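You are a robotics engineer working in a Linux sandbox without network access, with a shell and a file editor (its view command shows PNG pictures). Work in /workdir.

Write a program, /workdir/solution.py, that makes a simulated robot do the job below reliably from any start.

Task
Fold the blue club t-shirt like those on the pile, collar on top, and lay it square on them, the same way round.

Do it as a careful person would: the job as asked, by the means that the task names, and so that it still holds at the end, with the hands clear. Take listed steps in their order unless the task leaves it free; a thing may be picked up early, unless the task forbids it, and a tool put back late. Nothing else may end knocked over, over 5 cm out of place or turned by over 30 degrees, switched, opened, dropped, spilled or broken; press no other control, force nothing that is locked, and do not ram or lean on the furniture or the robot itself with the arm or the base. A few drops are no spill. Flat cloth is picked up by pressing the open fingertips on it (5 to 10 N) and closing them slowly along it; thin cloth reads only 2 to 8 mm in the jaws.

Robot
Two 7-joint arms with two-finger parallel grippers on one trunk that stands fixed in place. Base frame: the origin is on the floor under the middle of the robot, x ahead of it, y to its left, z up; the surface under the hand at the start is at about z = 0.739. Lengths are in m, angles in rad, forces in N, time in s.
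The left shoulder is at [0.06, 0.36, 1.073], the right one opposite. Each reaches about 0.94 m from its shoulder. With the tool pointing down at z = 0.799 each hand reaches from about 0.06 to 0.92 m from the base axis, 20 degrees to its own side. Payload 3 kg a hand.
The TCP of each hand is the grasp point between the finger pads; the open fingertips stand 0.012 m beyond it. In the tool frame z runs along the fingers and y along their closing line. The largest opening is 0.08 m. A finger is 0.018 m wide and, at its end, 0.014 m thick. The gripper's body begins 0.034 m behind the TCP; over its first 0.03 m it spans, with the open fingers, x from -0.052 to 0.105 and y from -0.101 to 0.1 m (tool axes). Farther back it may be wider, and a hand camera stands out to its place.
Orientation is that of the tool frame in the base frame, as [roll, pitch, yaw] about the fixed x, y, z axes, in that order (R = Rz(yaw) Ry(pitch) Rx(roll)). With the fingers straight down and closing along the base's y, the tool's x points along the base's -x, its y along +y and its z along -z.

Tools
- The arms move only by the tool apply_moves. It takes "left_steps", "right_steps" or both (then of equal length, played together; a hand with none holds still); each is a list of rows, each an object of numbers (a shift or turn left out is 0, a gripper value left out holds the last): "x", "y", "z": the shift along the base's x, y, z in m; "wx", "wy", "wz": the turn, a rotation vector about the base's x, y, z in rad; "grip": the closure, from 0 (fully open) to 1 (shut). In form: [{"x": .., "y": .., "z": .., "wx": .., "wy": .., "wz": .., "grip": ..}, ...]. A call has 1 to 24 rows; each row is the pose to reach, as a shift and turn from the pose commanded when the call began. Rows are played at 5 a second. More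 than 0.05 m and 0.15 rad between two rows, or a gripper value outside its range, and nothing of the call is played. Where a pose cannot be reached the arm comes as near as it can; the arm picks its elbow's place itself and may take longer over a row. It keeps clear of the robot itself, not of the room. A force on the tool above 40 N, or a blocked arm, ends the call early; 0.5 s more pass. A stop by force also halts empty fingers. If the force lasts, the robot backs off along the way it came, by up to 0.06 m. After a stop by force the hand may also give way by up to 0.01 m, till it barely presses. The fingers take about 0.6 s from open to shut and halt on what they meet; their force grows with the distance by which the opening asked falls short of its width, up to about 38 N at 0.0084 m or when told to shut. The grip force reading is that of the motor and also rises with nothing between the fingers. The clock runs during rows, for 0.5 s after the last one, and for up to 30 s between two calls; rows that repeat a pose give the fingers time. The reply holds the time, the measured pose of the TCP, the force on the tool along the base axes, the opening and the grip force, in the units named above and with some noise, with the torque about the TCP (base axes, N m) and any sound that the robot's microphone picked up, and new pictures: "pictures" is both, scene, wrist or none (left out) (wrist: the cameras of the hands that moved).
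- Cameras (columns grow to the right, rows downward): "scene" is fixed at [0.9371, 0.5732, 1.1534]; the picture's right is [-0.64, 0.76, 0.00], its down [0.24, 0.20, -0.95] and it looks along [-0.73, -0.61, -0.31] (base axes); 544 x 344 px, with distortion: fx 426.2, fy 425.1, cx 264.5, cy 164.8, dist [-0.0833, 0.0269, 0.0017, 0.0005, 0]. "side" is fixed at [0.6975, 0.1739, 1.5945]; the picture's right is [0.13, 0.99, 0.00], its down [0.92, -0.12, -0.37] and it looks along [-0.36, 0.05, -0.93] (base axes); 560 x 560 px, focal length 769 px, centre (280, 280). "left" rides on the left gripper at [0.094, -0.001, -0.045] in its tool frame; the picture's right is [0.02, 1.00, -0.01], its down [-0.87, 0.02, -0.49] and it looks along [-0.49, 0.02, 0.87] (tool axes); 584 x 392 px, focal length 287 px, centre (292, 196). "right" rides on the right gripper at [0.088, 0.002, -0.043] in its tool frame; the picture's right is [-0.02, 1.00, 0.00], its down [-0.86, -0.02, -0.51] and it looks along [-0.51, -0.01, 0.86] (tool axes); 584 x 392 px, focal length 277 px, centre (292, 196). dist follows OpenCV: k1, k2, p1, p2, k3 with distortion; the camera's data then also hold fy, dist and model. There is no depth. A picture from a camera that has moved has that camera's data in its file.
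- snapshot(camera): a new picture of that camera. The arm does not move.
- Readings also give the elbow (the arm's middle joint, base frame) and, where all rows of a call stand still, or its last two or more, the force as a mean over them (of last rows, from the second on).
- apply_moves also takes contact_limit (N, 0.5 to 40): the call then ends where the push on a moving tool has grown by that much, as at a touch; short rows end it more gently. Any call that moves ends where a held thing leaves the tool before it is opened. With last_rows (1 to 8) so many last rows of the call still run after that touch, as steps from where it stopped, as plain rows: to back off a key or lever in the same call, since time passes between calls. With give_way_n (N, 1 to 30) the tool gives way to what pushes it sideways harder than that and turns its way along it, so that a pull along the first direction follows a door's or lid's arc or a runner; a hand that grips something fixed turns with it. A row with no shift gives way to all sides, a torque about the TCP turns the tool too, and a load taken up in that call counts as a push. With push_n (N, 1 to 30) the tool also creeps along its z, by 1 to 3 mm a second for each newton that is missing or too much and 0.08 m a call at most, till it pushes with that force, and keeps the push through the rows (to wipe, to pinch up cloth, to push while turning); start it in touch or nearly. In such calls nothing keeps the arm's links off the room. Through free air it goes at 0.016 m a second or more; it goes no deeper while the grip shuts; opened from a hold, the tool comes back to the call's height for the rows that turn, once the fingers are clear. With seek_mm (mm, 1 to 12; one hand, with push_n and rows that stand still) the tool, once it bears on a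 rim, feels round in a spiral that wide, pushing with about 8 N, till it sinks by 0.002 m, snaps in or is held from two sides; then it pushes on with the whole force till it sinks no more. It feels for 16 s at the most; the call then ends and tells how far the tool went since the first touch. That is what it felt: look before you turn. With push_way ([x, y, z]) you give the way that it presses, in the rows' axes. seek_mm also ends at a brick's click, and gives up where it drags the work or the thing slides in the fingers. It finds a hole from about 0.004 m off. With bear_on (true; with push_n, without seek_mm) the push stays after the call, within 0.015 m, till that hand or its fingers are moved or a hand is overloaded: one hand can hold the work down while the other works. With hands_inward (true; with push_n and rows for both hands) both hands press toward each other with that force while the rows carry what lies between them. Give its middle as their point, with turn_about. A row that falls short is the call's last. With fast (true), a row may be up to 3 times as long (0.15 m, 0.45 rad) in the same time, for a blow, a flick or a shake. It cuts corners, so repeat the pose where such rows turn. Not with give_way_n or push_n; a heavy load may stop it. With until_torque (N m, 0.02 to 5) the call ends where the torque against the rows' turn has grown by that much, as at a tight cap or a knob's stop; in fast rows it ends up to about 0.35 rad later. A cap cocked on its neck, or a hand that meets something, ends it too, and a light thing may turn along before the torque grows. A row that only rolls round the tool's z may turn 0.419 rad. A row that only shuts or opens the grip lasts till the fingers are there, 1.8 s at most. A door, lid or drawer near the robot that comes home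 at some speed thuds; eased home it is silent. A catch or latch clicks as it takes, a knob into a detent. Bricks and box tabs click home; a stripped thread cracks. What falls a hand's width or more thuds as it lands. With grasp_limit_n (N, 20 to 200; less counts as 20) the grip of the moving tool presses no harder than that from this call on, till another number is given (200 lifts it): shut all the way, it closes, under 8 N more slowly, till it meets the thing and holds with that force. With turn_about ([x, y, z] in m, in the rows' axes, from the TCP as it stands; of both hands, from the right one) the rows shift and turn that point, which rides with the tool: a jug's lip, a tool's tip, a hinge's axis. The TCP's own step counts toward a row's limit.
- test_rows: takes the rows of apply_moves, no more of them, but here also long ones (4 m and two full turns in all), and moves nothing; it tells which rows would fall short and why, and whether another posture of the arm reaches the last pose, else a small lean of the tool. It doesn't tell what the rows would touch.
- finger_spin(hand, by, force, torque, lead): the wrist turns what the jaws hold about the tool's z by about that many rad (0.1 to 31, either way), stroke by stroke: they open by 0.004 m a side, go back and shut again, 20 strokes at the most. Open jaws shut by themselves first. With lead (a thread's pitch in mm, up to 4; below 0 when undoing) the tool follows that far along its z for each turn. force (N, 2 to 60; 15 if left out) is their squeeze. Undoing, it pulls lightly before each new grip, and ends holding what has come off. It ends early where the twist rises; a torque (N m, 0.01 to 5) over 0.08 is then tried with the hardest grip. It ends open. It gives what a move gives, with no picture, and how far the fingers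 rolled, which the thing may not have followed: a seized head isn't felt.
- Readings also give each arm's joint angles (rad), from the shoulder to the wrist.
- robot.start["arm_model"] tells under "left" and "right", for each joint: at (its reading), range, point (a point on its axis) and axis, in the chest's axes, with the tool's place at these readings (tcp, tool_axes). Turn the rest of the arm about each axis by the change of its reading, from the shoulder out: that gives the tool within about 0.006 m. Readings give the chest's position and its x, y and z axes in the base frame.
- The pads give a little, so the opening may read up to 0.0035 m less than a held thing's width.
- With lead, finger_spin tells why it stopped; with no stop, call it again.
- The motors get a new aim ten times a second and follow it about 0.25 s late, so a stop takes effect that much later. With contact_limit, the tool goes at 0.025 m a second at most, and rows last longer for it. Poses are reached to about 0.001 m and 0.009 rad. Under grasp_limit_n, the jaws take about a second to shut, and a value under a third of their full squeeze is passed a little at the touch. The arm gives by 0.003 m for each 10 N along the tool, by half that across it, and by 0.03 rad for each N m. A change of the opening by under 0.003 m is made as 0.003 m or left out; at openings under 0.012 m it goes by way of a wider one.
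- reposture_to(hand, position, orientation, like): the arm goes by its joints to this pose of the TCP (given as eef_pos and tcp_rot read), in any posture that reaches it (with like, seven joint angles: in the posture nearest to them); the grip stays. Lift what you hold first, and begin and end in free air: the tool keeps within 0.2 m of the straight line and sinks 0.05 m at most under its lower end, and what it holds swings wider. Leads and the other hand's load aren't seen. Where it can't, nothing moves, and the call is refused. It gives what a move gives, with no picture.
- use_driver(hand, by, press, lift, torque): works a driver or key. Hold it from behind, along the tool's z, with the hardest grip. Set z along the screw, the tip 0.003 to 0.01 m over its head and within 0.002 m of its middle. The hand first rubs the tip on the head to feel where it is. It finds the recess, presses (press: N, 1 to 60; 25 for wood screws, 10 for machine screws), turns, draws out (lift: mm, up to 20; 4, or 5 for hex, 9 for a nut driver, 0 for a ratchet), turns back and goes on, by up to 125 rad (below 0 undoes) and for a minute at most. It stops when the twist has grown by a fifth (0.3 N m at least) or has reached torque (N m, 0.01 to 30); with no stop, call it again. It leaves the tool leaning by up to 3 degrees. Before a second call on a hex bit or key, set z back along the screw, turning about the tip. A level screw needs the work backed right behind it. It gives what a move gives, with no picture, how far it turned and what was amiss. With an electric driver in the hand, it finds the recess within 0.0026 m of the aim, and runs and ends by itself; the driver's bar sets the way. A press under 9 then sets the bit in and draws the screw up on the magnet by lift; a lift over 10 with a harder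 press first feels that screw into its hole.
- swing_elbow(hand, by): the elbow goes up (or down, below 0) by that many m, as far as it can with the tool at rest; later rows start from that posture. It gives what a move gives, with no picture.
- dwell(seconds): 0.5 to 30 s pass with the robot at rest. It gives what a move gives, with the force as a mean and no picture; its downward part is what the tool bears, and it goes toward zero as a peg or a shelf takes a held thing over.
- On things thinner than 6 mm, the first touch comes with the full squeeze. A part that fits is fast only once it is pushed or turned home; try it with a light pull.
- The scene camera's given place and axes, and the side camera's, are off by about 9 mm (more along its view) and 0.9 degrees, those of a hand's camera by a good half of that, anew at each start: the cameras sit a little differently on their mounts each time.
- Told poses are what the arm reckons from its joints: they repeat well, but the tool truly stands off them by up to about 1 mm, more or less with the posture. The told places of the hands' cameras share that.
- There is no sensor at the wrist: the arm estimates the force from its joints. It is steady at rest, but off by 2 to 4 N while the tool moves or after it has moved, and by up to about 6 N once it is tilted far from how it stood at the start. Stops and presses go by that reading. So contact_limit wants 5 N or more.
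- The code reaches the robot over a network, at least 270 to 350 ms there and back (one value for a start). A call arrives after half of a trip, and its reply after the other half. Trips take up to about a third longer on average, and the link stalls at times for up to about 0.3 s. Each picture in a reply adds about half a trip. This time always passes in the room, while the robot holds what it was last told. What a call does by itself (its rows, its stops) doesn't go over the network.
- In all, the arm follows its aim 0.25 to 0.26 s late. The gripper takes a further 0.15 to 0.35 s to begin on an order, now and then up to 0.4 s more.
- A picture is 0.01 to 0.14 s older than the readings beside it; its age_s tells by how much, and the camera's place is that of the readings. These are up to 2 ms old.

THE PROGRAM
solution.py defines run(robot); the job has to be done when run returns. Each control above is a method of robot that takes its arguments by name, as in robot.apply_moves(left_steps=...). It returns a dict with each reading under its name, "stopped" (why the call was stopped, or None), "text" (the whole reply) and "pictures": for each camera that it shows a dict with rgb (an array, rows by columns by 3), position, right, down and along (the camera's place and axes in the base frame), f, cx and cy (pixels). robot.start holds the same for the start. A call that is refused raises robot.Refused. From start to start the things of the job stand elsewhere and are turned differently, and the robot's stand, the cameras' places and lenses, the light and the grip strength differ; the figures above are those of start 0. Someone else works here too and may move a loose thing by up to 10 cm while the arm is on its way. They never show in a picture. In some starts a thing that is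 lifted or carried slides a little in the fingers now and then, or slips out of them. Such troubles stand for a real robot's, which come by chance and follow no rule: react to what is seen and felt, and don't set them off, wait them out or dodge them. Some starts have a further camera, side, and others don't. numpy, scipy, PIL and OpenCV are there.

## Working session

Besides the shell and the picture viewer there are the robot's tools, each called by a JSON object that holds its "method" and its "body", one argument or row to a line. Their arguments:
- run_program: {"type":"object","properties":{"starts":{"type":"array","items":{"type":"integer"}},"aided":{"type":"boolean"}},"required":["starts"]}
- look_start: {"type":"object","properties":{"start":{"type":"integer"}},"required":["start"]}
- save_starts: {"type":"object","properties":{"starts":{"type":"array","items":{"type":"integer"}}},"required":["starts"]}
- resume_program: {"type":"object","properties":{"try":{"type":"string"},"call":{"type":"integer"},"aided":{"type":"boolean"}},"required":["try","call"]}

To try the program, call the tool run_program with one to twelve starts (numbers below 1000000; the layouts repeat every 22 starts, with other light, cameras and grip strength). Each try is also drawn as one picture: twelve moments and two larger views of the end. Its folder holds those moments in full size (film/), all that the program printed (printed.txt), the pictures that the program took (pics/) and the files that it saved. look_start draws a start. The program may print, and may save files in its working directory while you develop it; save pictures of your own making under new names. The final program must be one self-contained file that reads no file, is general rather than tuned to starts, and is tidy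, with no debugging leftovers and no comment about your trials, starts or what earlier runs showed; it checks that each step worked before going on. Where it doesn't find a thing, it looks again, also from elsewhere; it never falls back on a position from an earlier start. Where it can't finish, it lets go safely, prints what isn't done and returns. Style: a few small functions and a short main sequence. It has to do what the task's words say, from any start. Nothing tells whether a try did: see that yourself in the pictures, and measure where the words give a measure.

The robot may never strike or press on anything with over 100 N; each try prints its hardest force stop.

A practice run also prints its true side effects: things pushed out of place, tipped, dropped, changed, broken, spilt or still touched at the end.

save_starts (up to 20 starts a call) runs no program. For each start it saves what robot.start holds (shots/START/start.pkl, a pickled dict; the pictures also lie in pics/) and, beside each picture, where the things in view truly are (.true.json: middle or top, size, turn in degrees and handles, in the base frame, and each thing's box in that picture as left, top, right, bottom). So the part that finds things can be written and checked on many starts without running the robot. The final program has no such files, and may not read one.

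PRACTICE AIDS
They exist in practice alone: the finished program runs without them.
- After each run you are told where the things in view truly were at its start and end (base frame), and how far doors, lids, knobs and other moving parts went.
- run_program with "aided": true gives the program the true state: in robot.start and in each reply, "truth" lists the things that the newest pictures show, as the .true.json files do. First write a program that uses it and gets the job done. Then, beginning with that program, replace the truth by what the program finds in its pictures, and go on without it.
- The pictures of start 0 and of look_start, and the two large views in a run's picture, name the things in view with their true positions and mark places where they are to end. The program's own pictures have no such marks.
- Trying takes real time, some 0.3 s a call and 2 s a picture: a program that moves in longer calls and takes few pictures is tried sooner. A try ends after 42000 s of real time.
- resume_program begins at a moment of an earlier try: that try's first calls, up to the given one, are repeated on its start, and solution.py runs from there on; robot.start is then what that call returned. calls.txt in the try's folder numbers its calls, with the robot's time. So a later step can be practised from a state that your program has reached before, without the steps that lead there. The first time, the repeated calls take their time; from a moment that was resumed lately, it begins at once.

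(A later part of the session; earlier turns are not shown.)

```bash
cd /workdir; cat src/a_rig.py
```

```text
"""Fold the crumpled club t-shirt and lay it on the pile of folded ones.

The shirt is hung from its corners until it lies flat and face up. One two-handed lay folds
both sides under, a second one halves it onto the pile. The pile is slid to where both hands
reach it, and slid back to its place at the end.

Places and directions in the plane of the table are complex numbers, x + iy.
"""
import contextlib
import itertools
from collections import namedtuple

import cv2
import numpy as np
from scipy import ndimage
from scipy.optimize import least_squares
from scipy.spatial.transform import Rotation

HANDS = ('left', 'right')
SIDE = {'left': 1, 'right': -1}
SHOULDER = {'left': 0.06 + 0.36j, 'right': 0.06 - 0.36j}
SHOULDER_Z = 1.073
MAX_STRETCH = 0.703                     # from shoulder to wrist, with the elbow still bent
REACH = 0.845                           # along the table, from under the shoulder
CRAMPED = 0.45                          # any nearer, and the arm is folded tight and stiff
WRIST_RANGE = 2.7
REST_JOINTS = [0.1, -0.75, 0.0, 2.7, 0.0, 1.2, -1.47]
FINGERTIP = 0.012
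GRIPPER_HULL = np.array([(x, side * y, z) for side in (1, -1) for x, y, z in (
    (0.009, 0.042, 0.012), (-0.009, 0.042, 0.012), (0.04, 0.1, -0.026), (-0.045, 0.1, -0.026), (0.105, 0.03, -0.026))])
ROLLED_IN = -0.52                       # pitch that keeps the hanging side flaps from swinging out
CLEAR_HEIGHT = 0.13                     # over all the cloth on the table

SHIRT_WIDTH, SHIRT_LENGTH = 0.336, 0.468
LOGO_FROM_HEM = 0.354
PILE_WIDTH, PILE_LENGTH, PILE_HEIGHT = 0.20, 0.227, 0.042
STRIP_WIDTH = 0.205                     # with the sides folded under
SIDE_PINCH = 0.094                      # from the shirt's middle line; the fold rolls out a little farther

# A hand: TCP place, TCP height over the table, the way from its camera to its fingers, and the
# lean about the closing line (above 0 lifts the camera's side).
Pose = namedtuple('Pose', 'at height yaw pitch')
# A garment: its middle and the way its collar points.
Place = namedtuple('Place', 'at way')
# Laying down with both hands: their middle at the end, the way from the right hand to the left,
# the way back to where the cloth touches first, and stations (distance back, height).
Lay = namedtuple('Lay', 'at line back path')


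class Trouble(Exception):
    """A step did not work."""


def unit(z):
    return z / np.abs(z)


def wrap(angle):
    return (angle + np.pi) % (2 * np.pi) - np.pi


def over(excess, scale):
    return (np.maximum(excess, 0) / scale) ** 2


def choices(*axes):
    """Every combination of the given values, as flat arrays."""
    return [a.ravel() for a in np.meshgrid(*axes, indexing='ij')]


def other(hand):
    return 'right' if hand == 'left' else 'left'


# ---------------------------------------------------------------- arms

def stretch(arm, fingers):
    """Distance from shoulder to wrist, for the TCP at `arm` from the shoulder."""
    along = (arm * fingers).sum(-1)
    across = np.linalg.norm(arm - along[..., None] * fingers, axis=-1)
    return np.hypot(along - 0.207, across - 0.088)


def tool_axes(yaw, pitch):
    return Rotation.from_euler('yz', np.stack([pitch + np.pi, yaw], -1))


def strides(places, axes):
    """Sizes of the steps between frames; 3 rad count as 1 m, as in the limits of a row."""
    return np.maximum(np.linalg.norm(np.diff(places, axis=0), axis=1), (axes[1:] * axes[:-1].inv()).magnitude() / 3)


def unwrapped(turns):
    """Rotation vectors that go on smoothly past half a turn."""
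    vectors = turns.as_rotvec()
    for before, vector in zip(vectors, vectors[1:]):
        if np.linalg.norm(vector - before) > np.pi:
            vector *= 1 - 2 * np.pi / np.linalg.norm(vector)
    return vectors


def easy_yaw(hand, at):
    """The yaw that leaves the wrist in the middle of its range."""
    return np.angle(at - SHOULDER[hand]) - SIDE[hand] * np.pi / 4


def pose(hand, at, height, yaw, pitch=0.0):
    """A pose, with its yaw on the turn that the wrist's range allows."""
    return Pose(at, height, easy_yaw(hand, at) + wrap(yaw - easy_yaw(hand, at)), pitch)


def stroke(hand, begin, way):
    """Poses for letting go: the opening fingers move on, as far as they reach, and smooth out the pinch."""
    steps = ((0.002, 0), (0.006, 0), (0.012, 0), (0.02, 0), (0.03, 0), (0.045, 0), (0.055, 0.015), (0.055, 0.05))
    way = way * np.mean(abs(begin.at + way * np.linspace(0, 0.055) - SHOULDER[hand]) < REACH + 0.015)
    return [begin._replace(at=begin.at + shift * way, height=begin.height + up) for shift, up in steps]


def rest_pose(hand):
    return pose(hand, 0.38 + 0.33j * SIDE[hand], 0.35, -SIDE[hand] * np.pi / 2)


class Arms:
    """Moves the hands through poses."""

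    def __init__(self, robot):
        self.robot, self.reading = robot, robot.start
        self.misses = []                    # where a pinch has just found no cloth
        self.set_table(SHOULDER_Z - 0.33)   # only for the first look round; then it is measured

    def set_table(self, z):
        self.table_z = z
        self.pose = {hand: self.measured_pose(hand) for hand in HANDS}

    def position(self, hand):
        return np.array(self.reading[hand + '_eef_pos'], float)

    def rotation(self, hand):
        return Rotation.from_euler('xyz', self.reading[hand + '_tcp_rot'])

    def measured_pose(self, hand):
        x, y, z = self.position(hand)
        pitch, _, yaw = self.rotation(hand).as_euler('yxz')
        return pose(hand, x + 1j * y, z - self.table_z, yaw, wrap(pitch - np.pi))

    def holds(self, hand):
        return 0.0007 < self.reading[hand + '_width'] < 0.022

    def arm_vector(self, hand, at, height):
        flat = at - SHOULDER[hand]
        return np.stack([flat.real, flat.imag, height + self.table_z - SHOULDER_Z], -1)

    def frames(self, hand, track):
        """Positions and rotations along a track; the fingers tilt outward where reach needs it."""
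        at, (height, yaw, pitch) = track[:, 0], track[:, 1:].real.T
        arm, axes = self.arm_vector(hand, at, height), tool_axes(yaw, pitch)
        hinge = np.cross([0, 0, -1.0], arm)
        hinge /= np.linalg.norm(hinge, axis=1, keepdims=True)
        tilts, fingers = np.arange(0, 1.9, 0.02), axes.apply([0, 0, 1.0])
        need = [stretch(arm, Rotation.from_rotvec(hinge * t).apply(fingers)) for t in tilts]
        tilt = tilts[(np.maximum(need, MAX_STRETCH) + 0.01 * tilts[:, None]).argmin(0)]
        axes = Rotation.from_rotvec(hinge * tilt[:, None]) * axes
        lowest = (axes.as_matrix()[:, 2] @ GRIPPER_HULL.T).min(1)
        return np.c_[at.real, at.imag, np.maximum(height, -lowest) + self.table_z], axes

    def tracks(self, ways, speed, ease):
        """One frame a row for each hand, beginning with the one it has. `ease` rows are averaged."""
        tracks = {hand: np.array([self.pose[hand]], complex) for hand in ways}
        fine = np.linspace(0, 1, 17)
        for goals in zip(*ways.values()):
            legs = {hand: (tracks[hand][-1], np.array(goal) - tracks[hand][-1])
                    for hand, goal in zip(ways, goals)}
            seconds = np.full(len(fine) - 1, 1e-4)
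            for hand, (begin, step) in legs.items():
                seconds = np.maximum(seconds, strides(*self.frames(hand, begin + fine[:, None] * step)) / speed)
            clock = np.r_[0, np.cumsum(seconds)]
            ticks = np.linspace(0, clock[-1], int(np.ceil(clock[-1] * 5)) + 1)[1:]
            share = np.interp(ticks, clock, fine)[:, None]
            for hand, (begin, step) in legs.items():
                tracks[hand] = np.r_[tracks[hand], begin + share * step]
        frames = {}
        for hand, track in tracks.items():
            padded = np.pad(track, ((ease - 1, ease - 1), (0, 0)), 'edge')
            track = np.lib.stride_tricks.sliding_window_view(padded, ease, axis=0).mean(-1)
            places, axes = self.frames(hand, track)
            fade = np.linspace(1, 0, len(track))[:, None]
            askew = (self.rotation(hand) * axes[0].inv()).as_rotvec()
            frames[hand] = (places + fade * (self.position(hand) - places[0]),
                            Rotation.from_rotvec(fade * askew) * axes)
        return frames

    @staticmethod
    def rows(frames, begin, picks, **grip):
        steps = {}
        for hand, (places, axes) in frames.items():
            moves = np.c_[places[picks] - places[begin], unwrapped(axes[picks] * axes[begin].inv())]
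            steps[hand + '_steps'] = [dict(zip(('x', 'y', 'z', 'wx', 'wy', 'wz'), move), **grip)
                                      for move in moves.tolist()]
        return steps

    def play(self, **call):
        try:
            self.reading = self.robot.apply_moves(**call)
        except self.robot.Refused as refusal:
            raise Trouble(refusal) from refusal

    def can(self, ways):
        """Whether the robot finds that the hands get through these poses."""
        frames = self.tracks(ways, 2.5, 1)
        last = len(next(iter(frames.values()))[0]) - 1
        picks = np.unique(np.linspace(1, last, 24).round().astype(int))
        try:
            return 'fall short' not in self.robot.test_rows(**self.rows(frames, 0, picks))['text']
        except self.robot.Refused:
            return False

    def move(self, ways, speed=0.5, ease=1, opening=None, **limits):
        """Take each hand through its list of poses; the lists are equally long."""
        frames = self.tracks(ways, speed, ease)
        grip = {} if opening is None else {'grip': 1 - opening / 0.08}
        count = len(next(iter(frames.values()))[0])
        if max(strides(*frame).max() for frame in frames.values()) > 0.048:
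            limits['fast'] = True
        for begin in range(0, count - 1, 24):
            picks = np.arange(begin + 1, min(begin + 25, count))
            self.play(**self.rows(frames, begin, picks, **grip), **limits)
            short = max(np.linalg.norm(places[picks[-1]] - self.position(hand))
                        for hand, (places, _) in frames.items())
            if self.reading['stopped'] or short > 0.025:
                self.pose.update({hand: self.measured_pose(hand) for hand in ways})
                raise Trouble(self.reading['stopped'] or 'an arm fell short')
        self.pose.update({hand: way[-1] for hand, way in ways.items()})

    def travel(self, goals, opening=None):
        """Go through free air to one pose a hand."""
        try:
            self.move({hand: [self.clear(hand), goal] for hand, goal in goals.items()}, 0.45, 2, opening)
        except Trouble:
            self.park()
            self.move({hand: [goal] for hand, goal in goals.items()}, 0.2, 2, opening)

    def clear(self, hand, height=CLEAR_HEIGHT):
        return self.pose[hand]._replace(height=max(self.pose[hand].height, height))

    def reposture(self, hand):
        """Take an arm to rest by its joints; False if it does not get there."""
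        places, axes = self.frames(hand, np.array([rest_pose(hand)]))
        try:
            self.reading = self.robot.reposture_to(hand=hand, position=places[0].tolist(),
                                                   orientation=axes[0].as_euler('xyz').tolist(), like=REST_JOINTS)
        except self.robot.Refused:
            return False
        there = np.linalg.norm(self.position(hand) - places[0]) < 0.02
        self.pose[hand] = rest_pose(hand) if there else self.measured_pose(hand)
        return there

    def park(self):
        """Take each arm back to its own side and set its elbow upright, away from walls."""
        away = sorted((hand for hand in HANDS if self.pose[hand] != rest_pose(hand)),
                      key=lambda hand: SIDE[hand] * self.pose[hand].at.imag)
        low = {hand: [self.clear(hand, 0.2)] for hand in away if self.pose[hand].height < 0.18}
        if low:
            with contextlib.suppress(Trouble):
                self.move(low, 0.2, 2)
        for hand in [hand for hand in away if not self.reposture(hand)]:
            if not self.reposture(hand):
                self.move({hand: [self.clear(hand), rest_pose(hand)]}, 0.2)

    def press(self, hands, rows):
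        """Lower the fingertips until they bear on the table."""
        for _ in range(8):
            self.play(**{hand + '_steps': [{}] * rows for hand in hands}, push_n=8)
            for hand in hands:
                self.pose[hand] = Pose(*self.measured_pose(hand)[:2], *self.pose[hand][2:])
            if all(self.reading[hand + '_force'][2] > 5 for hand in hands):
                return
        raise Trouble('the fingertips met nothing')

    def pinch_pose(self, hand, at, yaw, pitch, yaw_play=2.2):
        """The pose nearest to the given one that aims both fingertips evenly at `at`."""
        yaws, pitches = choices(yaw + np.linspace(-1.6, 1.6, 33), np.linspace(-0.36, 0.6, 33))
        fingers = tool_axes(yaws, pitches).apply([0, 0, 1.0])
        need = stretch(self.arm_vector(hand, at, 0.0) - FINGERTIP * fingers, fingers)
        k = np.argmin(((yaws - yaw) / yaw_play) ** 2 + (pitches - pitch) ** 2 + over(need - MAX_STRETCH + 0.002, 0.002)
                      + over(abs(wrap(yaws - easy_yaw(hand, at))) - WRIST_RANGE, 0.01))
        return pose(hand, at + 0.025 * np.tan(pitches[k]) * np.exp(1j * yaws[k]), 0.025, yaws[k], pitches[k])

    def pinch(self, poses, opening):
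        """Press the open fingertips on the cloth and close them slowly along it."""
        self.travel({hand: low._replace(height=CLEAR_HEIGHT) for hand, low in poses.items()}, opening)
        self.move({hand: [low] for hand, low in poses.items()}, 0.15, 2)
        self.press(poses, 8)
        grips = np.linspace(1 - opening / 0.08, 0.78, 5)[1:].tolist()
        closing = [{}, *(dict(grip=grip, x=0.0003 * (-1) ** k) for k, grip in enumerate(grips)), dict(grip=1)]
        pressing = {}
        for hand in poses:
            if self.would_judder(hand):
                ease = 0.0003 * self.reading[hand + '_force'][2]
                self.play(**{hand + '_steps': [dict(row, z=ease) for row in [{}, *closing]]})
            else:
                pressing[hand + '_steps'] = closing
        if pressing:
            self.play(**pressing, push_n=8)
        if self.reading['stopped']:
            self.play(**{hand + '_steps': [dict(grip=1)] for hand in poses})
        with contextlib.suppress(Trouble):
            self.move({hand: [self.clear(hand, self.pose[hand].height + 0.015)] for hand in poses}, 0.04, opening=0)
        missed = [low.at for hand, low in poses.items() if not self.holds(hand)]
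        self.misses = self.misses + missed if missed else []
        if missed:
            self.let_go(poses, 0)
            raise Trouble('a pinch found no cloth')

    def would_judder(self, hand):
        """Whether a stiff arm's fingertips stand on the bare table, on either side of the cloth."""
        at, height, _, pitch = self.pose[hand]
        return abs(at - SHOULDER[hand]) < CRAMPED + 0.05 and height < FINGERTIP + 0.008 * abs(pitch) + 0.0015

    def check_hold(self, hands):
        if not all(self.holds(hand) for hand in hands):
            raise Trouble('a hand has no cloth in it')

    def let_go(self, hands, way):
        self.move({hand: stroke(hand, self.pose[hand], way) for hand in hands}, 0.2, opening=0.03)


class Hold:
    """Both hands on the shirt, moved as one."""

    def __init__(self, arms, left, right, pitch, **play):
        self.arms, self.pitch, self.first = arms, pitch, []
        self.middle, self.span, self.height = (left + right) / 2, abs(left - right), 0.0
        self.angle = self.first_angle = np.angle((left - right) / 1j)
        self.pinches = {hand: arms.pinch_pose(hand, at, self.angle - SIDE[hand] * np.pi / 2, pitch, **play)
                        for hand, at in zip(HANDS, (left, right))}

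    def rolled_in(self, in_turn):
        """Have the fingers point inward once they hold; `in_turn`, one hand does so first to make way."""
        self.pitch = ROLLED_IN
        self.first = [max(HANDS, key=lambda hand: self.pinches[hand].pitch)] if in_turn else []
        return self

    def take(self, opening):
        """Pinch the cloth. A hand that comes second opens less, as a part is gathered already."""
        for hand in self.first:
            self.arms.pinch({hand: self.pinches[hand]}, opening)
            self.arms.move({hand: [self.hand_pose(hand, self.middle, self.angle, 0.028)]}, 0.1)
            opening *= 0.72
        self.arms.pinch({hand: low for hand, low in self.pinches.items() if hand not in self.first}, opening)

    def reaching(self, hand):
        if hand in self.first:
            return [self.hand_pose(hand, self.middle, self.angle, 0.028)] * 2
        return [self.pinches[hand]._replace(height=height) for height in (CLEAR_HEIGHT, 0.015)]

    def hand_pose(self, hand, middle, angle, height):
        half = self.span / 2 - FINGERTIP * np.sin(self.pitch)
        at = middle + SIDE[hand] * 1j * np.exp(1j * angle) * half
        turn = self.pinches[hand].yaw + angle - self.first_angle - easy_yaw(hand, at)
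        return Pose(at, height, easy_yaw(hand, at) + np.clip(turn, -WRIST_RANGE, WRIST_RANGE), self.pitch)

    def ways(self, stations):
        return {hand: [self.hand_pose(hand, *station) for station in stations] for hand in HANDS}

    def lifting(self, lay):
        """Stations from here to where the shirt hangs ready for a lay."""
        middle, angle, height = self.laying(lay)[0]
        return [(self.middle + along * (middle - self.middle), self.angle + along * (angle - self.angle),
                 self.height + up * (height - self.height))
                for along, up in ((0, 0.35), (0.15, 0.7), (0.4, 0.97), (0.7, 1), (1, 1))]

    @staticmethod
    def laying(lay):
        return [(lay.at + shift * lay.back, np.angle(lay.line / 1j), height) for shift, height in lay.path]

    def first_possible(self, lays):
        if any(abs(low.at - SHOULDER[hand]) > REACH + 0.033 for hand, low in self.pinches.items()):
            return None
        if not self.height:
            self.arms.park()
        for lay in lays:
            ways = self.ways(self.lifting(lay) + self.laying(lay))
            for hand in HANDS:
                reaching = [] if self.height else self.reaching(hand)
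                ways[hand] = [*reaching, *ways[hand], stroke(hand, ways[hand][-1], -lay.back)[-3]]
            if self.arms.can(ways):
                return lay
        return None

    def go(self, stations, speed, ease):
        self.arms.move(self.ways(stations), speed, ease)
        self.middle, self.angle, self.height = stations[-1]
        self.arms.check_hold(HANDS)

    def tauten(self, longest, give):
        """Part the hands until the cloth between them is that long; if it pulls first, give by that share."""
        while self.span < longest:
            self.span = min(self.span + 0.025, longest)
            self.go([(self.middle, self.angle, self.height)], 0.1, 1)
            x, y, _ = np.subtract(self.arms.reading['right_force'], self.arms.reading['left_force'])
            pull = ((x + 1j * y) / np.exp(1j * self.angle)).imag
            if pull > 8:
                self.span = (1 - give) * self.span - min(0.001 * pull, 0.025)
                return

    def lay_down(self, lay, speed):
        self.go(self.laying(lay), speed, 1)
        self.arms.let_go(HANDS, -lay.back)
```

```bash
cd /workdir; cat src/b_see.py
```

```text
# ---------------------------------------------------------------- pictures

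CELL = 0.002
GRID = np.add.outer(np.arange(0.1, 1.3, CELL), 1j * np.arange(-0.9, 0.9, CELL))


def camera_axes(picture):
    return np.c_[picture['right'], picture['down'], picture['along']]


def matched_rays(shots):
    """Features seen in two pictures: which pictures, and the rays in their cameras' axes."""
    sift, found, matches = cv2.SIFT_create(1200, contrastThreshold=0.012), [], []
    for _, picture in shots:
        points, looks = sift.detectAndCompute(cv2.cvtColor(picture['rgb'], cv2.COLOR_RGB2GRAY), None)
        pixels = np.reshape([p.pt for p in points], (-1, 2)) - [picture['cx'], picture['cy']]
        found.append((np.c_[pixels / picture['f'], np.ones(len(pixels))], looks))
    for i, j in itertools.combinations([k for k, f in enumerate(found) if len(f[0]) > 2], 2):
        matches += [(i, j, *found[i][0][best.queryIdx], *found[j][0][best.trainIdx])
                    for best, second in cv2.BFMatcher().knnMatch(found[i][1], found[j][1], 2)
                    if best.distance < 0.7 * second.distance]
    matches = np.reshape(matches, (-1, 8))
    return matches[:, :2].astype(int), matches[:, 2:].reshape(-1, 2, 3)


def calibrate(shots):
    """Turn and shift of each hand camera that make matched rays meet, and the table's height."""
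    which, rays = matched_rays(shots)
    axes = np.array([camera_axes(picture) for _, picture in shots])[which]
    eyes = np.array([picture['position'] for _, picture in shots])[which]
    owner = np.array([HANDS.index(hand) for hand, _ in shots])[which]

    def meet(errors):
        errors = errors.reshape(2, 6)
        ways = (axes @ Rotation.from_rotvec(errors[:, :3]).as_matrix()[owner] @ rays[..., None])[..., 0]
        origins = eyes + (axes @ errors[owner, 3:, None])[..., 0]
        normal, base = np.cross(ways[:, 0], ways[:, 1]), origins[:, 1] - origins[:, 0]
        size = np.linalg.norm(normal, axis=1) + 1e-9
        depth = (np.cross(base, ways[:, 1]) * normal).sum(1) / size ** 2
        return (base * normal).sum(1) / size, origins[:, 0, 2] + depth * ways[:, 0, 2]

    errors, usual = np.zeros(12), np.tile([0.006] * 3 + [0.004] * 3, 2)
    for gate in (0.03, 0.01, 0.004, 0.002):
        gap, z = meet(errors)
        good = (abs(gap) < gate) & (abs(z - SHOULDER_Z + 0.3) < 0.12)
        if good.sum() < 15:
            raise Trouble('the table was not seen well enough')
        errors = least_squares(lambda e: np.r_[meet(e)[0][good] * 3 / gate, 0.5 * e / usual],
                               errors, loss='soft_l1', x_scale=usual).x
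    z = meet(errors)[1][good]
    return dict(zip(HANDS, errors.reshape(2, 6))), np.percentile(z, 25)


def corrected(picture, error):
    axes = camera_axes(picture)
    right, down, along = (axes @ Rotation.from_rotvec(error[:3]).as_matrix()).T
    return dict(picture, position=picture['position'] + axes @ error[3:], right=right, down=down, along=along)


def top_view(picture, z):
    """The picture's colours on GRID at height z; NaN where it shows nothing."""
    points = np.dstack([GRID.real, GRID.imag, np.full(GRID.shape, z)]) - picture['position']
    seen = (points @ camera_axes(picture)).astype(np.float32)
    pixels = seen[..., :2] / np.maximum(seen[..., 2:], 1e-3) * picture['f'] + [picture['cx'], picture['cy']]
    return cv2.remap(picture['rgb'].astype(np.float32), pixels.astype(np.float32), None,
                     cv2.INTER_LINEAR, borderValue=(np.nan,) * 3)


def blueness(view):
    return (view[..., 2] - view[..., 0]) / (view[..., 2] + view[..., 0] + 10)


def morph(mask, operation, size):
    cells = int(size / CELL) | 1
    disc = cv2.getStructuringElement(cv2.MORPH_ELLIPSE, (cells, cells))
    return cv2.morphologyEx(mask.astype(np.uint8), operation, disc) > 0


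def blobs(mask, least_area):
    """The connected parts of a mask, largest first."""
    labels, _ = ndimage.label(mask)
    areas = np.bincount(labels.ravel())[1:] * CELL ** 2
    return [labels == k + 1 for k in np.argsort(-areas) if areas[k] >= least_area]


def outline(mask):
    """Points round a blob, CELL apart."""
    rings, _ = cv2.findContours(mask.astype(np.uint8), cv2.RETR_EXTERNAL, cv2.CHAIN_APPROX_NONE)
    columns, rows = max(rings, key=len)[:, 0].T
    ring = GRID[rows, columns]
    run = np.r_[0, np.cumsum(abs(np.diff(ring)))]
    return np.interp(np.arange(0, run[-1], CELL), run, ring)


def covers(mask, points):
    cells = (points - GRID[0, 0]) / CELL
    return mask[np.clip(np.rint(cells.real).astype(int), 0, GRID.shape[0] - 1),
                np.clip(np.rint(cells.imag).astype(int), 0, GRID.shape[1] - 1)]


def distance_from(mask):
    return (ndimage.distance_transform_edt(~mask) - ndimage.distance_transform_edt(mask)) * CELL


def patch(along, across):
    """Points that fill a rectangle."""
    return np.add.outer(np.arange(*along, CELL), 1j * np.arange(*across, CELL))


def outside(points, place, length=PILE_LENGTH, width=PILE_WIDTH):
    """Signed distance of points from a rectangle, by default a folded shirt."""
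    local = (points - place.at) / place.way
    x, y = abs(local.real) - length / 2, abs(local.imag) - width / 2
    return np.hypot(np.maximum(x, 0), np.maximum(y, 0)) + np.minimum(np.maximum(x, y), 0)


def printed(view, cloth):
    light = view.sum(-1)
    return cloth & ((blueness(view) < 0.15) | (light > 1.45 * np.nanmedian(light[cloth])))


def logos(view, cloth, least_area=0.0016):
    """The printed cubes that lie open on the cloth, each with the way to its collar."""
    found = []
    for cube in blobs(morph(morph(printed(view, cloth), cv2.MORPH_CLOSE, 0.006), cv2.MORPH_OPEN, 0.03), least_area):
        orange = cube & (blueness(view) < -0.2)
        if cube.sum() * CELL ** 2 < 0.008 and 0.12 < orange.sum() / cube.sum() < 0.55:
            middle = GRID[cube].mean()
            found.append(Place(middle, unit(GRID[orange].mean() - middle) * np.exp(-2.17j)))
    return found


class Table:
    """The table top, as the rectangle round everything of its colour."""

    def __init__(self, views):
        wood = np.zeros(GRID.shape, bool)
        ahead = (abs(GRID.real - 0.72) < 0.15) & (abs(GRID.imag) < 0.45)
        for view in views:
            view = cv2.GaussianBlur(view, (0, 0), 1.5)
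            warmth = np.log((view[..., 0] + 8) / (view[..., 2] + 8))
            usual, high = np.nanpercentile(warmth[ahead & ~(blueness(view) > 0.1)], [50, 84])
            alike = warmth > usual - np.clip(4 * (high - usual), 0.07, 0.35)
            for part in blobs(morph(alike, cv2.MORPH_OPEN, 0.02), 0.1)[:1]:
                wood |= part
        if not wood.any():
            raise Trouble('the table was not found')
        ring = outline(wood)
        ways = np.exp(1j * np.arange(-0.75, 0.75, 0.005))
        turned = ring / ways[:, None]
        self.way = ways[np.argmin(np.ptp(turned.real, axis=1) * np.ptp(turned.imag, axis=1))]
        ring = ring / self.way
        self.near, self.far = ring.real.min(), ring.real.max()
        self.right, self.left = ring.imag.min(), ring.imag.max()

    def from_edges(self, points):
        depth = (points / self.way).real
        return np.minimum(depth - self.near, self.far - depth)

    def from_ends(self, points):
        across = (points / self.way).imag
        return np.minimum(across - self.right, self.left - across)

    def spots(self):
        """Places from above which all of it is seen."""
        return [self.way * (self.near + 0.28 + 1j * y) for y in np.linspace(self.right + 0.33, self.left - 0.33, 3)]

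    def cloth_in(self, view):
        near = (self.from_edges(GRID) > -0.08) & (self.from_ends(GRID) > 0.012)
        blue = morph((blueness(view) > 0.15) & near, cv2.MORPH_OPEN, 0.006)
        return ndimage.binary_fill_holes(blue)


def parallax(picture, points, z_from, z_to):
    """Where the rays through points at one height cross another height."""
    x, y, z = picture['position']
    return x + 1j * y + (points - x - 1j * y) * (z - z_to) / (z - z_from)


def find_pile(picture, table, table_z):
    """The share of the pile's outline that the picture shows, and the pile's place."""
    top = table_z + PILE_HEIGHT - 0.004
    view = top_view(picture, top)
    best = (0, None)
    for cloth in blobs(table.cloth_in(view), 0.035):
        upper = outline(cloth)
        lower = parallax(picture, upper, top, table_z + 0.004)

        def misfit(values):
            place = Place(values[0] + 1j * values[1], np.exp(1j * values[2]))
            return np.minimum(outside(upper, place), outside(lower, place))

        for logo, turn in itertools.product(logos(view, cloth), (-0.25, 0.25)):
            guess = [logo.at.real, logo.at.imag, np.angle(logo.way) + turn]
            fit = least_squares(misfit, guess, loss='cauchy', f_scale=0.01, x_scale=[1, 1, 8])
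            share = (abs(fit.fun) < 0.011).sum() * CELL / (2 * PILE_LENGTH + 2 * PILE_WIDTH)
            if share > best[0]:
                best = (share, Place(fit.x[0] + 1j * fit.x[1], np.exp(1j * fit.x[2])))
    return best


def lies_square(picture, table, table_z, pile, slack):
    """Whether the topmost shirt is square, has its print in the middle and keeps to the edges of the pile."""
    view = top_view(picture, table_z + PILE_HEIGHT + 0.015)
    for stack in blobs(table.cloth_in(view), 0.035):
        ring = (outline(stack) - pile.at) / pile.way
        within = all(abs(reach).max() < size / 2 + slack and np.ptp(reach) < size + slack + 0.009
                     for reach, size in ((ring.real, PILE_LENGTH), (ring.imag, PILE_WIDTH)))
        square = stack.sum() * CELL ** 2 > (1 - 5 * slack) * np.ptp(ring.real) * np.ptp(ring.imag)
        for logo in logos(view, stack) if within and square else []:
            if abs(logo.at - pile.at - 0.015 * pile.way) < 0.025 and abs(logo.way - pile.way) < 0.2:
                return True
    return False


class Shirt:
    """What a view from above shows of the shirt. Corners are indices into its outline."""

    def __init__(self, view, mask):
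        self.mask, self.ring = mask, outline(mask)
        self.middle, self.area = GRID[mask].mean(), mask.sum() * CELL ** 2
        self.logo = next(iter(logos(view, mask, 0.0026)), None)
        self.face_up = printed(view, morph(mask, cv2.MORPH_ERODE, 0.01)).sum() * CELL ** 2 > 0.001
        behind, ahead = np.roll(self.ring, 20) - self.ring, np.roll(self.ring, -20) - self.ring
        sense = np.sign((self.ring.conj() * np.roll(self.ring, -1)).imag.sum())
        self.angle = (sense * np.angle(behind * ahead.conj())) % (2 * np.pi)
        self.grips = self.ring + 0.02 * np.exp(1j * (np.angle(ahead) + sense * self.angle / 2))
        smooth = ndimage.gaussian_filter1d(self.angle, 2, mode='wrap')
        self.corners = np.flatnonzero((smooth == ndimage.minimum_filter1d(smooth, 25, mode='wrap')) & (smooth < 2.6))

    def pairs(self):
        return list(itertools.combinations(self.corners, 2))

    def apart(self, pair):
        return abs(self.ring[pair[0]] - self.ring[pair[1]])

    def hem_misfit(self, pair):
        """How unlike the hem the outline between two corners is."""
        first, last = sorted(pair)
        edge = min(self.ring[first:last + 1], np.r_[self.ring[last:], self.ring[:first + 1]], key=len)
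        middle, line = (edge[0] + edge[-1]) / 2, unit(edge[-1] - edge[0])
        bow, excess = abs(((edge - middle) / line).imag).max(), self.apart(pair) - SHIRT_WIDTH
        misfit = (over(-excess, 0.035) + over(excess - 0.01, 0.015) + over(bow, 0.025)
                  + over(abs(self.angle[list(pair)] - 1.45), 0.5).sum())
        if self.logo:
            aside, askew = abs(((self.logo.at - middle) / line).real), abs((self.logo.way / line).real)
            misfit += over(aside - 0.07, 0.03) + over(askew - 0.35, 0.12)
        return misfit

    def open_hem(self):
        """The middle of the hem, if the shirt lies spread out and face up."""
        if not self.logo or len(self.corners) < 2:
            return None
        pair = min(self.pairs(), key=self.hem_misfit)
        one, two = self.ring[list(pair)]
        way = 1j * unit(one - two)
        hem = Place((one + two) / 2, way * np.sign((self.logo.way / way).real))
        offset = (self.logo.at - hem.at) / hem.way
        chest = covers(self.mask, self.logo.at + self.logo.way * patch((-0.05, 0.07), (-0.13, 0.13)))
        beyond = covers(self.mask, self.logo.at + self.logo.way * patch((0.13, 0.17), (-0.13, 0.13)))
        spread = (self.hem_misfit(pair) < 5 and abs(self.logo.way - hem.way) < 0.3 and 0.17 < offset.real < 0.38
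                  and abs(offset.imag) < 0.05 and chest.mean() > 0.98 and beyond.mean() < 0.05)
        return hem if spread else None

    def strip(self):
        """Middle and width of the line to halve it on, if both sides are neatly folded under."""
        if not self.logo:
            return None
        ways = self.logo.way * np.exp(1j * np.linspace(-0.2, 0.2, 81))
        way = ways[np.ptp((self.ring / ways[:, None]).imag, axis=1).argmin()]
        ring = (self.ring - self.logo.at) / way
        fold = (ring.real.max() + ring.real.min()) / 2 - 0.006
        waist = ring.imag[abs(ring.real - fold) < 0.02]
        neat = (0.08 < ring.real.max() < 0.135 and -0.395 < ring.real.min() < -0.3
                and 0.185 < np.ptp(waist) < 0.225 and np.ptp(ring.imag) < 0.232 and abs(ring.imag.mean()) < 0.017
                and self.area > 0.845 * np.ptp(ring.real) * np.ptp(ring.imag))
        if not neat:
            return None
        return Place(self.logo.at + way * (fold + 0.5j * (waist.max() + waist.min())), way), np.ptp(waist)
```

```bash
cd /workdir; ls runs | tail -20; for d in runs/060*56* runs/060*73* runs/060*58*; do echo == $d; ls $d | head -20; cat $d/printed.txt | head -30; wc -l $d/calls.txt; done; ls shots | tr '\n' ' '
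```

```text
059_start36
059_start38
059_start41
059_start42
059_start44
059_start46
059_start50
059_start53
060_start56
060_start57
060_start58
060_start59
060_start60
060_start61
060_start62
060_start63
060_start64
060_start65
060_start66
060_start73
== runs/060_start56
calls.txt
film
film.png
pics
printed.txt
solution.py
Trying again: a pinch found no cloth
The shirt is not neatly on the pile: it would not lie flat
2195 runs/060_start56/calls.txt
== runs/060_start73
calls.txt
film
film.png
pics
printed.txt
solution.py
The shirt is not neatly on the pile: it would not lie flat
2089 runs/060_start73/calls.txt
== runs/060_start58
calls.txt
film
film.png
pics
printed.txt
solution.py
Trying again: stopped in row 1 (right hand): the held thing left the tool; the commanded pose is now the measured one
Trying again: the pile was not found
650 runs/060_start58/calls.txt
0 1 10 1000 1001 1002 1003 1004 1005 1006 1007 1008 1009 1010 1011 1012 1013 1014 1015 1016 1017 1018 1019 1020 1021 1022 1023 1024 1025 1026 1027 1028 1029 1030 1031 1032 1033 1034 1035 1036 1037 1038 1039 1040 1041 1042 1043 1044 1045 1046 1047 1048 1049 1050 1051 1052 1053 1054 1055 1056 1057 1058 1059 11 12 13 14 15 16 17 18 19 2 20 21 22 23 24 25 3 4 5 6 7 8 9 
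```

```bash
cd /workdir; cat dev/harness.py; cat dev/build.py; cat dev/un.py; cat dev/fin.py; cat dev/dist.py; cat dev/t3.py; nproc; free -g
```

```text
# ================= development harness
import time as _time, pickle as _pickle, traceback as _tb, base64 as _b64, zlib as _zlib
_LOG=open('log.txt','w'); _J=open('joints.txt','w'); _T0=_time.time(); _S=dict(n=0,t=0,k=0,truth=None,scene=None,pic=None)
def _f(x):
    if isinstance(x,(complex,np.complexfloating)): return '(%.3f,%.3f)'%(x.real,x.imag)
    if isinstance(x,(float,np.floating)): return '%.3f'%x
    if isinstance(x,Place): return 'P[%s %.0f]'%(_f(x.at),np.degrees(np.angle(x.way)))
    if isinstance(x,Lay): return 'Lay[%s line %.0f back %.0f %s]'%(_f(x.at),np.degrees(np.angle(x.line/1j)),np.degrees(np.angle(x.back)),_f(x.path[0]))
    if isinstance(x,(list,tuple)): return '['+' '.join(map(_f,x))+']'
    if isinstance(x,dict): return '{'+' '.join(str(k)[0]+':'+_f(v) for k,v in x.items())+'}'
    return str(x)
def print(*a): _LOG.write('%3d %5.0fs %4.0fw '%(_S['n'],_S['t'],_time.time()-_T0)+' '.join(map(_f,a))+'\n'); _LOG.flush()
class _Robot:
    def __init__(s,r): s.r=r; s.start=r.start; s.Refused=r.Refused
    def __getattr__(s,name):
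        def call(**kw):
            _S['n']+=1
            if _time.time()-_T0>WALL and name=='snapshot': raise RuntimeError('wall limit')
            try: r=getattr(s.r,name)(**kw)
            except s.r.Refused as e: print('REFUSED',name,str(e)[:200]); raise
            _S['t']=r.get('t',_S['t'])
            if r.get('truth'): _S['truth']=r['truth']
            if 'left_joint angles' in r and name!='snapshot':
                _J.write('%3d %5.1f '%(_S['n'],_S['t'])+' | '.join(' '.join('%6.3f'%v for v in r[h+'_eef_pos'])+' q '+' '.join('%5.2f'%v for v in r[h+'_joint angles'])+' F '+' '.join('%3.0f'%v for v in r[h+'_force'])+' w %4.1f'%(1000*r[h+'_width']) for h in HANDS)+'\n'); _J.flush()
            if r.get('stopped'): print('   stopped:',r['stopped'][:150])
            for l in r['text'].split('\n'):
                if 'fall short' in l or 'out of reach' in l: print('   short:',name,l[:260])
            return r
        return call
def _wrap(owner,name,show):
    get=(lambda:globals()[name]) if owner is None else (lambda:getattr(owner,name))
    fn=get()
    def w(*a,**k):
        if owner is None: print('>',name)
        try: r=fn(*a,**k)
        except Trouble:
            if name=='pinch': show(None,*a)
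            raise
        try: show(r,*a)
        except RuntimeError: raise
        except Exception: print('harness Error',_tb.format_exc()[-200:])
        return r
    if owner is None: globals()[name]=w
    else: setattr(owner,name,w)
def _state():
    s=_S['scene']
    if hasattr(s,'shirt_at'): _pickle.dump(dict(errors=s.errors,tilt=s.camera_tilt,table=s.table.__dict__,pile=tuple(s.pile),home=tuple(s.home),shirt_at=s.shirt_at,z=s.arms.table_z),open('state%03d.pkl'%_S['n'],'wb'))
def _pic(r,s,*a): _S['pic']=r; _S['scene']=s
def _save(tag,**k):
    s=_S['scene']; _pickle.dump(dict(pic=_S['pic'],truth=_S['truth'],z=s.arms.table_z,table=s.table.__dict__,pile=tuple(getattr(s,'pile',())),**k),open('look%03d_%s.pkl'%(_S['n'],tag),'wb')); _state()
def _shirt(r,s):
    if r is None: return print('NO SHIRT')
    t=[t for t in _S['truth'] or [] if 'own_corners' in t]
    print('SHIRT',r.middle,'area',r.area,'up',r.face_up,'hem',min([r.hem_misfit(p) for p in r.pairs()]+[99.]),'long',max([r.apart(p) for p in r.pairs()]+[0.]),'open',r.open_hem(),'strip',r.strip(),t and t[0]['lies_open']); _save('shirt',at=r.middle,corners=r.ring[r.corners])
def _pile(r,s,*a):
    print('PILE',r,'true',[Place(complex(*t['centre'][:2]),np.exp(1j*np.radians(t['yaw']+90))) for t in _S['truth'] or [] if t['name'].startswith('fold')],'z',s.arms.table_z); s.pile=r; _save('pile',at=r.at)
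def _hands(a): return {h:[a.reading[h+'_width']*1000,a.reading[h+'_grasp_force']] for h in HANDS}
def _side(a,tag):
    if SIDE_PICS: cv2.imwrite('side%03d_%s.png'%(_S['n'],tag),a.robot.snapshot(camera='scene')['pictures']['scene']['rgb'][...,::-1])
SIDE_PICS=False; WALL=6500
def _neat(r,s,*a):
    v=top_view(_S['pic'],s.arms.table_z+0.057); _save('stack_pile',at=s.pile.at)
    cv2.imwrite('side%03d_stack.png'%_S['n'],s.arms.robot.snapshot(camera='scene')['pictures']['scene']['rgb'][...,::-1])
    for b in blobs(s.table.cloth_in(v),0.035)[:1]:
        g=(outline(b)-s.pile.at)/s.pile.way; print('STACK',r,g.real.min(),g.real.max(),g.imag.min(),g.imag.max(),'W',[np.ptp(g.imag[abs(g.real-x)<0.01]) for x in (-0.09,-0.03,0.03,0.085)],'fill',b.sum()*CELL**2/np.prod(cv2.minAreaRect(np.c_[g.real,g.imag].astype('f4'))[1]),[Place((l.at-s.pile.at)/s.pile.way,l.way/s.pile.way) for l in logos(v,b)],[t['top_z']-s.arms.table_z for t in _S['truth'] or [] if 'top_z' in t])
_wrap(Scene,'stacked_neatly',_neat)
_wrap(Scene,'picture_of',_pic); _wrap(Scene,'find_shirt',_shirt); _wrap(Scene,'find_pile',_pile)
_wrap(Arms,'pinch',lambda r,a,p,*o:print('  pinch',p,_hands(a),[a.pose[h].height-0.015 for h in p]))
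_wrap(Hold,'first_possible',lambda r,h,l:print('  lay',r,'span',h.span))
_wrap(Hold,'tauten',lambda r,h,*l:(print('  taut',h.span,_hands(h.arms)),_side(h.arms,'hang')))
for _n in ('push_pile','draw_out','spread','fold_sides','halve_onto_pile','put_down','pick_off_pile','return_pile'): _wrap(None,_n,lambda r,*a:print('  =',r))
_rp=return_pile
def return_pile(s):
    _rp(s); print('astray',s.astray(s.pile)); s.stacked_neatly(0.028)
_run=run
def _resumed(robot,blob,n):
    d=_pickle.loads(_zlib.decompress(_b64.b64decode(blob))); _S['n']=n
    arms=Arms(robot); arms.set_table(d['z']); s=Scene.__new__(Scene); s.arms=arms; s.errors=d['errors']; s.camera_tilt=d.get('tilt',dict.fromkeys(HANDS,.52))
    s.table=Table.__new__(Table); s.table.__dict__=d['table']; s.pile=Place(*d['pile']); s.home=Place(*d['home']); s.shirt_at=d['shirt_at']; return s
def run(robot):
    try: main(_Robot(robot))
    except Exception: print(_tb.format_exc())
    print('END')
def main(robot): _run(robot)
import sys,base64,zlib
src=''.join(open(f'/workdir/src/{f}.py').read() for f in ('a_rig','b_see','c_plan','d_job'))
a=sys.argv[1:]
if a[:1]!=['final']:
    src+=open('/workdir/dev/harness.py').read()
    if len(a)>=2:
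        blob=base64.b64encode(zlib.compress(open(f'/workdir/runs/{a[0]}/state{int(a[1]):03d}.pkl','rb').read())).decode()
        src+=f"def main(robot): experiment(_resumed(robot,{blob!r},{int(a[1])}))\ndef experiment(scene): fold_neatly(scene); return_pile(scene)\n"
    if len(a) in (1,3): src+=open(a[-1]).read()
open('/workdir/solution.py','w').write(src); compile(src,'s','exec')
exec(open('/workdir/dev/load.py').read())
import json,os,warnings; warnings.simplefilter('ignore')
def pics(dd):
    out=[]
    for f in sorted(glob.glob(dd+'/pics/*_left.png')+glob.glob(dd+'/pics/*_right.png'),key=lambda f:(int(os.path.basename(f).split('_')[0]),f)):
        j=json.load(open(f[:-3]+'json')); p={k:(np.array(v) if isinstance(v,list) else v) for k,v in j.items()}; p['rgb']=cv2.imread(f)[...,::-1].copy(); p['n']=int(os.path.basename(f).split('_')[0])
        out.append(('left' if 'left' in f else 'right',p))
    return out
def scene_of(dd):
    P=pics(dd); s=Scene.__new__(Scene); s.arms=Arms.__new__(Arms); s.arms.misses=[]
    s.errors,z=calibrate(P[:8]); s.arms.table_z=z; C=[corrected(p,s.errors[h]) for h,p in P]
    s.table=Table([top_view(p,z) for p in C[2:4]+C[6:8]]); s.pile=s.home=max((find_pile(p,s.table,z) for p in C[8:10]),key=lambda r:r[0])[1]; s.shirt_at=0.6
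    return s,C[8:]
def crop(p,at,z,half,px):
    global GRID
    G=GRID; q=np.linspace(half,-half,px); GRID=at+np.add.outer(q,1j*q); im=np.nan_to_num(top_view(p,z)).astype('u1')[...,::-1].copy(); GRID=G; return im
def is_shirt_look(s,p): return p['position'][2]-s.arms.table_z>0.62
exec(open('/workdir/dev/un.py').read())
ims=[];lab=[]
for dd in sys.argv[2:]:
    s,C=scene_of(dd); z=s.arms.table_z; H=[p['position'][2]-z for p in C]; K=[k for k,h in enumerate(H) if 0.54<h<0.62]
    msg='%s near %.2f home (%.3f %.3f) %.0f steps %d stacks %d'%(dd[5:],s.table.near/s.table.way.real,s.home.at.real,s.home.at.imag,np.degrees(np.angle(s.home.way)),sum(h>0.62 for h in H),len(K))
    for k in K:
        j=max(i for i in range(k) if H[i]<0.54); pile=find_pile(C[j],s.table,z)[1]
        v=top_view(C[k],z+0.057); b=blobs(s.table.cloth_in(v),0.035)[0]; g=(outline(b)-pile.at)/pile.way
        msg+='\n   @%d x %.3f %.3f y %.3f %.3f box %.3f '%(sum(h>0.62 for h in H[:k]),g.real.min(),g.real.max(),g.imag.min(),g.imag.max(),b.sum()*CELL**2/np.ptp(g.real)/np.ptp(g.imag))+' '.join('logo %.3f %.3f %.0f'%(((l.at-pile.at)/pile.way).real,((l.at-pile.at)/pile.way).imag,np.degrees(np.angle(l.way/pile.way))) for l in logos(v,b))
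        if k!=K[-1]: ims.append(crop(C[k],pile.at,z+.057,.17,220)); lab.append(dd[-2:]+' rejected')
    if K:
        pile=find_pile(C[-1],s.table,z)[1]; ims.append(crop(C[-1],pile.at,z+.057,.17,220)); lab.append(dd[-2:]+' END')
    print(msg)
mont(ims,'v/m.png',int(sys.argv[1]),None,lab)
import json,glob,numpy as np,pickle,collections
S={}
for d in glob.glob('shots/*'):
    k=int(d[6:]); T=[]
    for f in glob.glob(d+'/pics/*true.json'):
        j=json.load(open(f)); T+=j if isinstance(j,list) else j['things']
    sh=[t for t in T if 'own_corners' in t]; P=sorted((t for t in T if t['name'].startswith('fold')),key=lambda t:-t['centre'][2])
    if not sh: print('no shirt',k); continue
    c=[complex(*q[:2]) for q in sh[0]['own_corners']]; w=c[3]-c[2]
    S[k]=(complex(*sh[0]['centre'][:2]),w/abs(w),(complex(*P[0]['centre'][:2]),np.exp(1j*np.radians(P[0]['yaw']+90))) if P else None)
L=pickle.load(open('dev/layouts.pkl','rb')); rel={}; out={}
for k,(a,w,p) in sorted(S.items()):
    if k in L and k%22 not in rel:
        td,h,z=L[k]; rel[k%22]=((h[0]-a)/w,h[1]/w,(td['way']*complex(td['near']+0.35,(td['left']+td['right'])/2)-a)/w,td['way']/w)
R=collections.defaultdict(list)
for k,(a,w,p) in sorted(S.items()):
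    if k%22 not in rel: print('no rel',k,p); continue
    r=rel[k%22]; at,way=a+w*r[0],w*r[1]; tc,tw=a+w*r[2],w*r[3]; tw*=np.sign(tw.real); q=tc/tw
    if p and abs(p[0]-at)>0.03: print('mismatch',k,p,at)
    out[k]=(dict(way=tw,near=q.real-.35,far=q.real+.35,left=q.imag+.66,right=q.imag-.66),(at,way),0.74)
    R[k%22].append('(%.2f %.2f %.0f|%.2f %.0f)'%(at.real,at.imag,np.degrees(np.angle(way)),(q.real-.35)/tw.real,np.degrees(np.angle(tw))))
import sys
if sys.argv[1:]:
    for k in sorted(R): print(k,' '.join('%s%s'%(v,'x%d'%n if n>1 else '') for v,n in collections.Counter(R[k]).items()))
rad={k:min(abs(v[1][0]-0.06-s*0.36j) for s in (1,-1)) for k,v in out.items()}
print(len(out),[(k,round(float(r),2),round(np.degrees(np.angle(out[k][0]['way'])))) for k,r in rad.items() if r>0.79 or abs(np.angle(out[k][0]['way']))>0.5])
pickle.dump(out,open('dev/dist.pkl','wb'))
exec(open('dev/load.py').read())
import time
from multiprocessing import Pool
r=0.004
def px(z): return (int((0.8-z.imag)/r),int((1.15-z.real)/r))
def rect(im,p,l,w,c):
    cv2.polylines(im,[np.array([px(p.at+p.way*(a*l/2+1j*b*w/2)) for a,b in ((1,1),(1.2,0),(1,-1),(-1,-1),(-1,1))])],True,c,1)
class S: pass
class Done(Exception): pass
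def one(item):
    global push_pile,Hold
    k,(td,tp,zt)=item; rng=np.random.default_rng(); N=lambda s:s*complex(*rng.normal(size=2))
    T=Table.__new__(Table); T.__dict__=td; home=Place(*tp); sc=Scene.__new__(Scene); sc.table=T; sc.pile=sc.home=home; sc.arms=None
    im=np.zeros((250,400,3),'u1'); im[cv2.resize(((T.from_edges(GRID)>0)&(T.from_ends(GRID)>0))[25:525,50:850][::-1,::-1].astype('u1'),(400,250))>0]=(50,60,70)
    cnt=[0,1.]
    def push_pile(scene,goal,shirt=None):
        fs=distance_from(shirt.mask) if shirt else np.ones(GRID.shape)
        for h,poses,after in plan_pushes(T,scene.pile,goal,fs,not shirt):
            scene.pile=Place(after.at+N(.006),after.way*np.exp(1j*N(.06).real)); cnt[0]+=1
            cnt[1]=min(cnt[1],covers(fs,after.at+after.way*patch((-.115,.115),(-.1,.1))).min(),covers(fs,poses[0].at+np.exp(1j*poses[0].yaw)*np.array([.05j,-.05j])).min()); return True
        return False
    s=S(); s.mask=abs(GRID-0.7+0.15j*np.sign(home.at.imag))<0.1
    sc.find_shirt=lambda:None; make_room(sc,s)
    pile=sc.pile; room=sc.room(); rect(im,home,.227,.2,(255,100,0)); rect(im,pile,.227,.2,(255,200,200)); strips=side_fold_plans(sc)
    l=plan_lays(room,0.55,(1,-1))[0]; hs=np.array([l.at+l.line*.275,l.at-l.line*.275])
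    msg=['%2d r%d near %.2f'%(k,cnt[0],T.near/T.way.real)]
    for sn,col in ((1,(0,255,0)),(-1,(0,0,255))):
        lay=plan_lays(room,0.31,(sn,),strips)[0]; E=lay.path[0][0]+0.03; rect(im,Place(lay.at+lay.back*(E/2-.02),lay.back),E,.336,col)
        best=[]
        for (ch,side),l in strips.items():
            hp=lay.at+side*1j*lay.back*.095; g=room.side_grasps(ch,hp+lay.back*(E-.07),hp)
            best.append((g+l[0][0],g,Place(l[0][1].at+l[0][1].back*.1+N(.01),l[0][1].line*SIDE[ch])))
        t,g,st=min(best,key=lambda x:x[0]); rect(im,st,.47,.205,(0,255,255) if sn>0 else (0,150,255))
        s.mask=outside(GRID,st,.48,.21)<0; s.strip=lambda:(st,0.205); sc.pile=pile; cnt[:]=[0,1.]; sc.find_shirt=lambda:None
        halve_onto_pile(sc,s); q=sc.pile; n,gap=cnt; grips=np.array(edge_grips(st,.205,home))
        rect(im,q,.227,.2,(255,0,255) if sn>0 else (160,0,160)); cnt[0]=0
        try: return_pile(sc)
        except Trouble: pass
        msg.append('| E%.2f pin %4.1f str %4.1f p%d lay %4.1f gap %.3f %.2f back %d %3.1f R%.2f ov%.2f'%(E,g,t-g,n,lay_on_cost(T,q),gap,outside(grips,q).min(),cnt[0],sc.astray(sc.pile),max(abs(g_-SHOULDER[h]) for g_,h in zip(grips,HANDS)),-T.from_edges(GRID[s.mask]).min()))
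    return ' '.join(msg),im,k
R=Pool(2).map(one,list(kv for kv in pickle.load(open(sys.argv[1] if sys.argv[1:] else 'dev/layouts.pkl','rb')).items() if not sys.argv[2:] or str(kv[0]) in sys.argv[2:]))
for m,_,_ in R: print(m)
mont([x[1] for x in R],'v/m.png',4,None,[x[2] for x in R])
2
               total        used        free      shared  buff/cache   available
Mem:               3           0           3           0           0           3
Swap:              0           0           0
```

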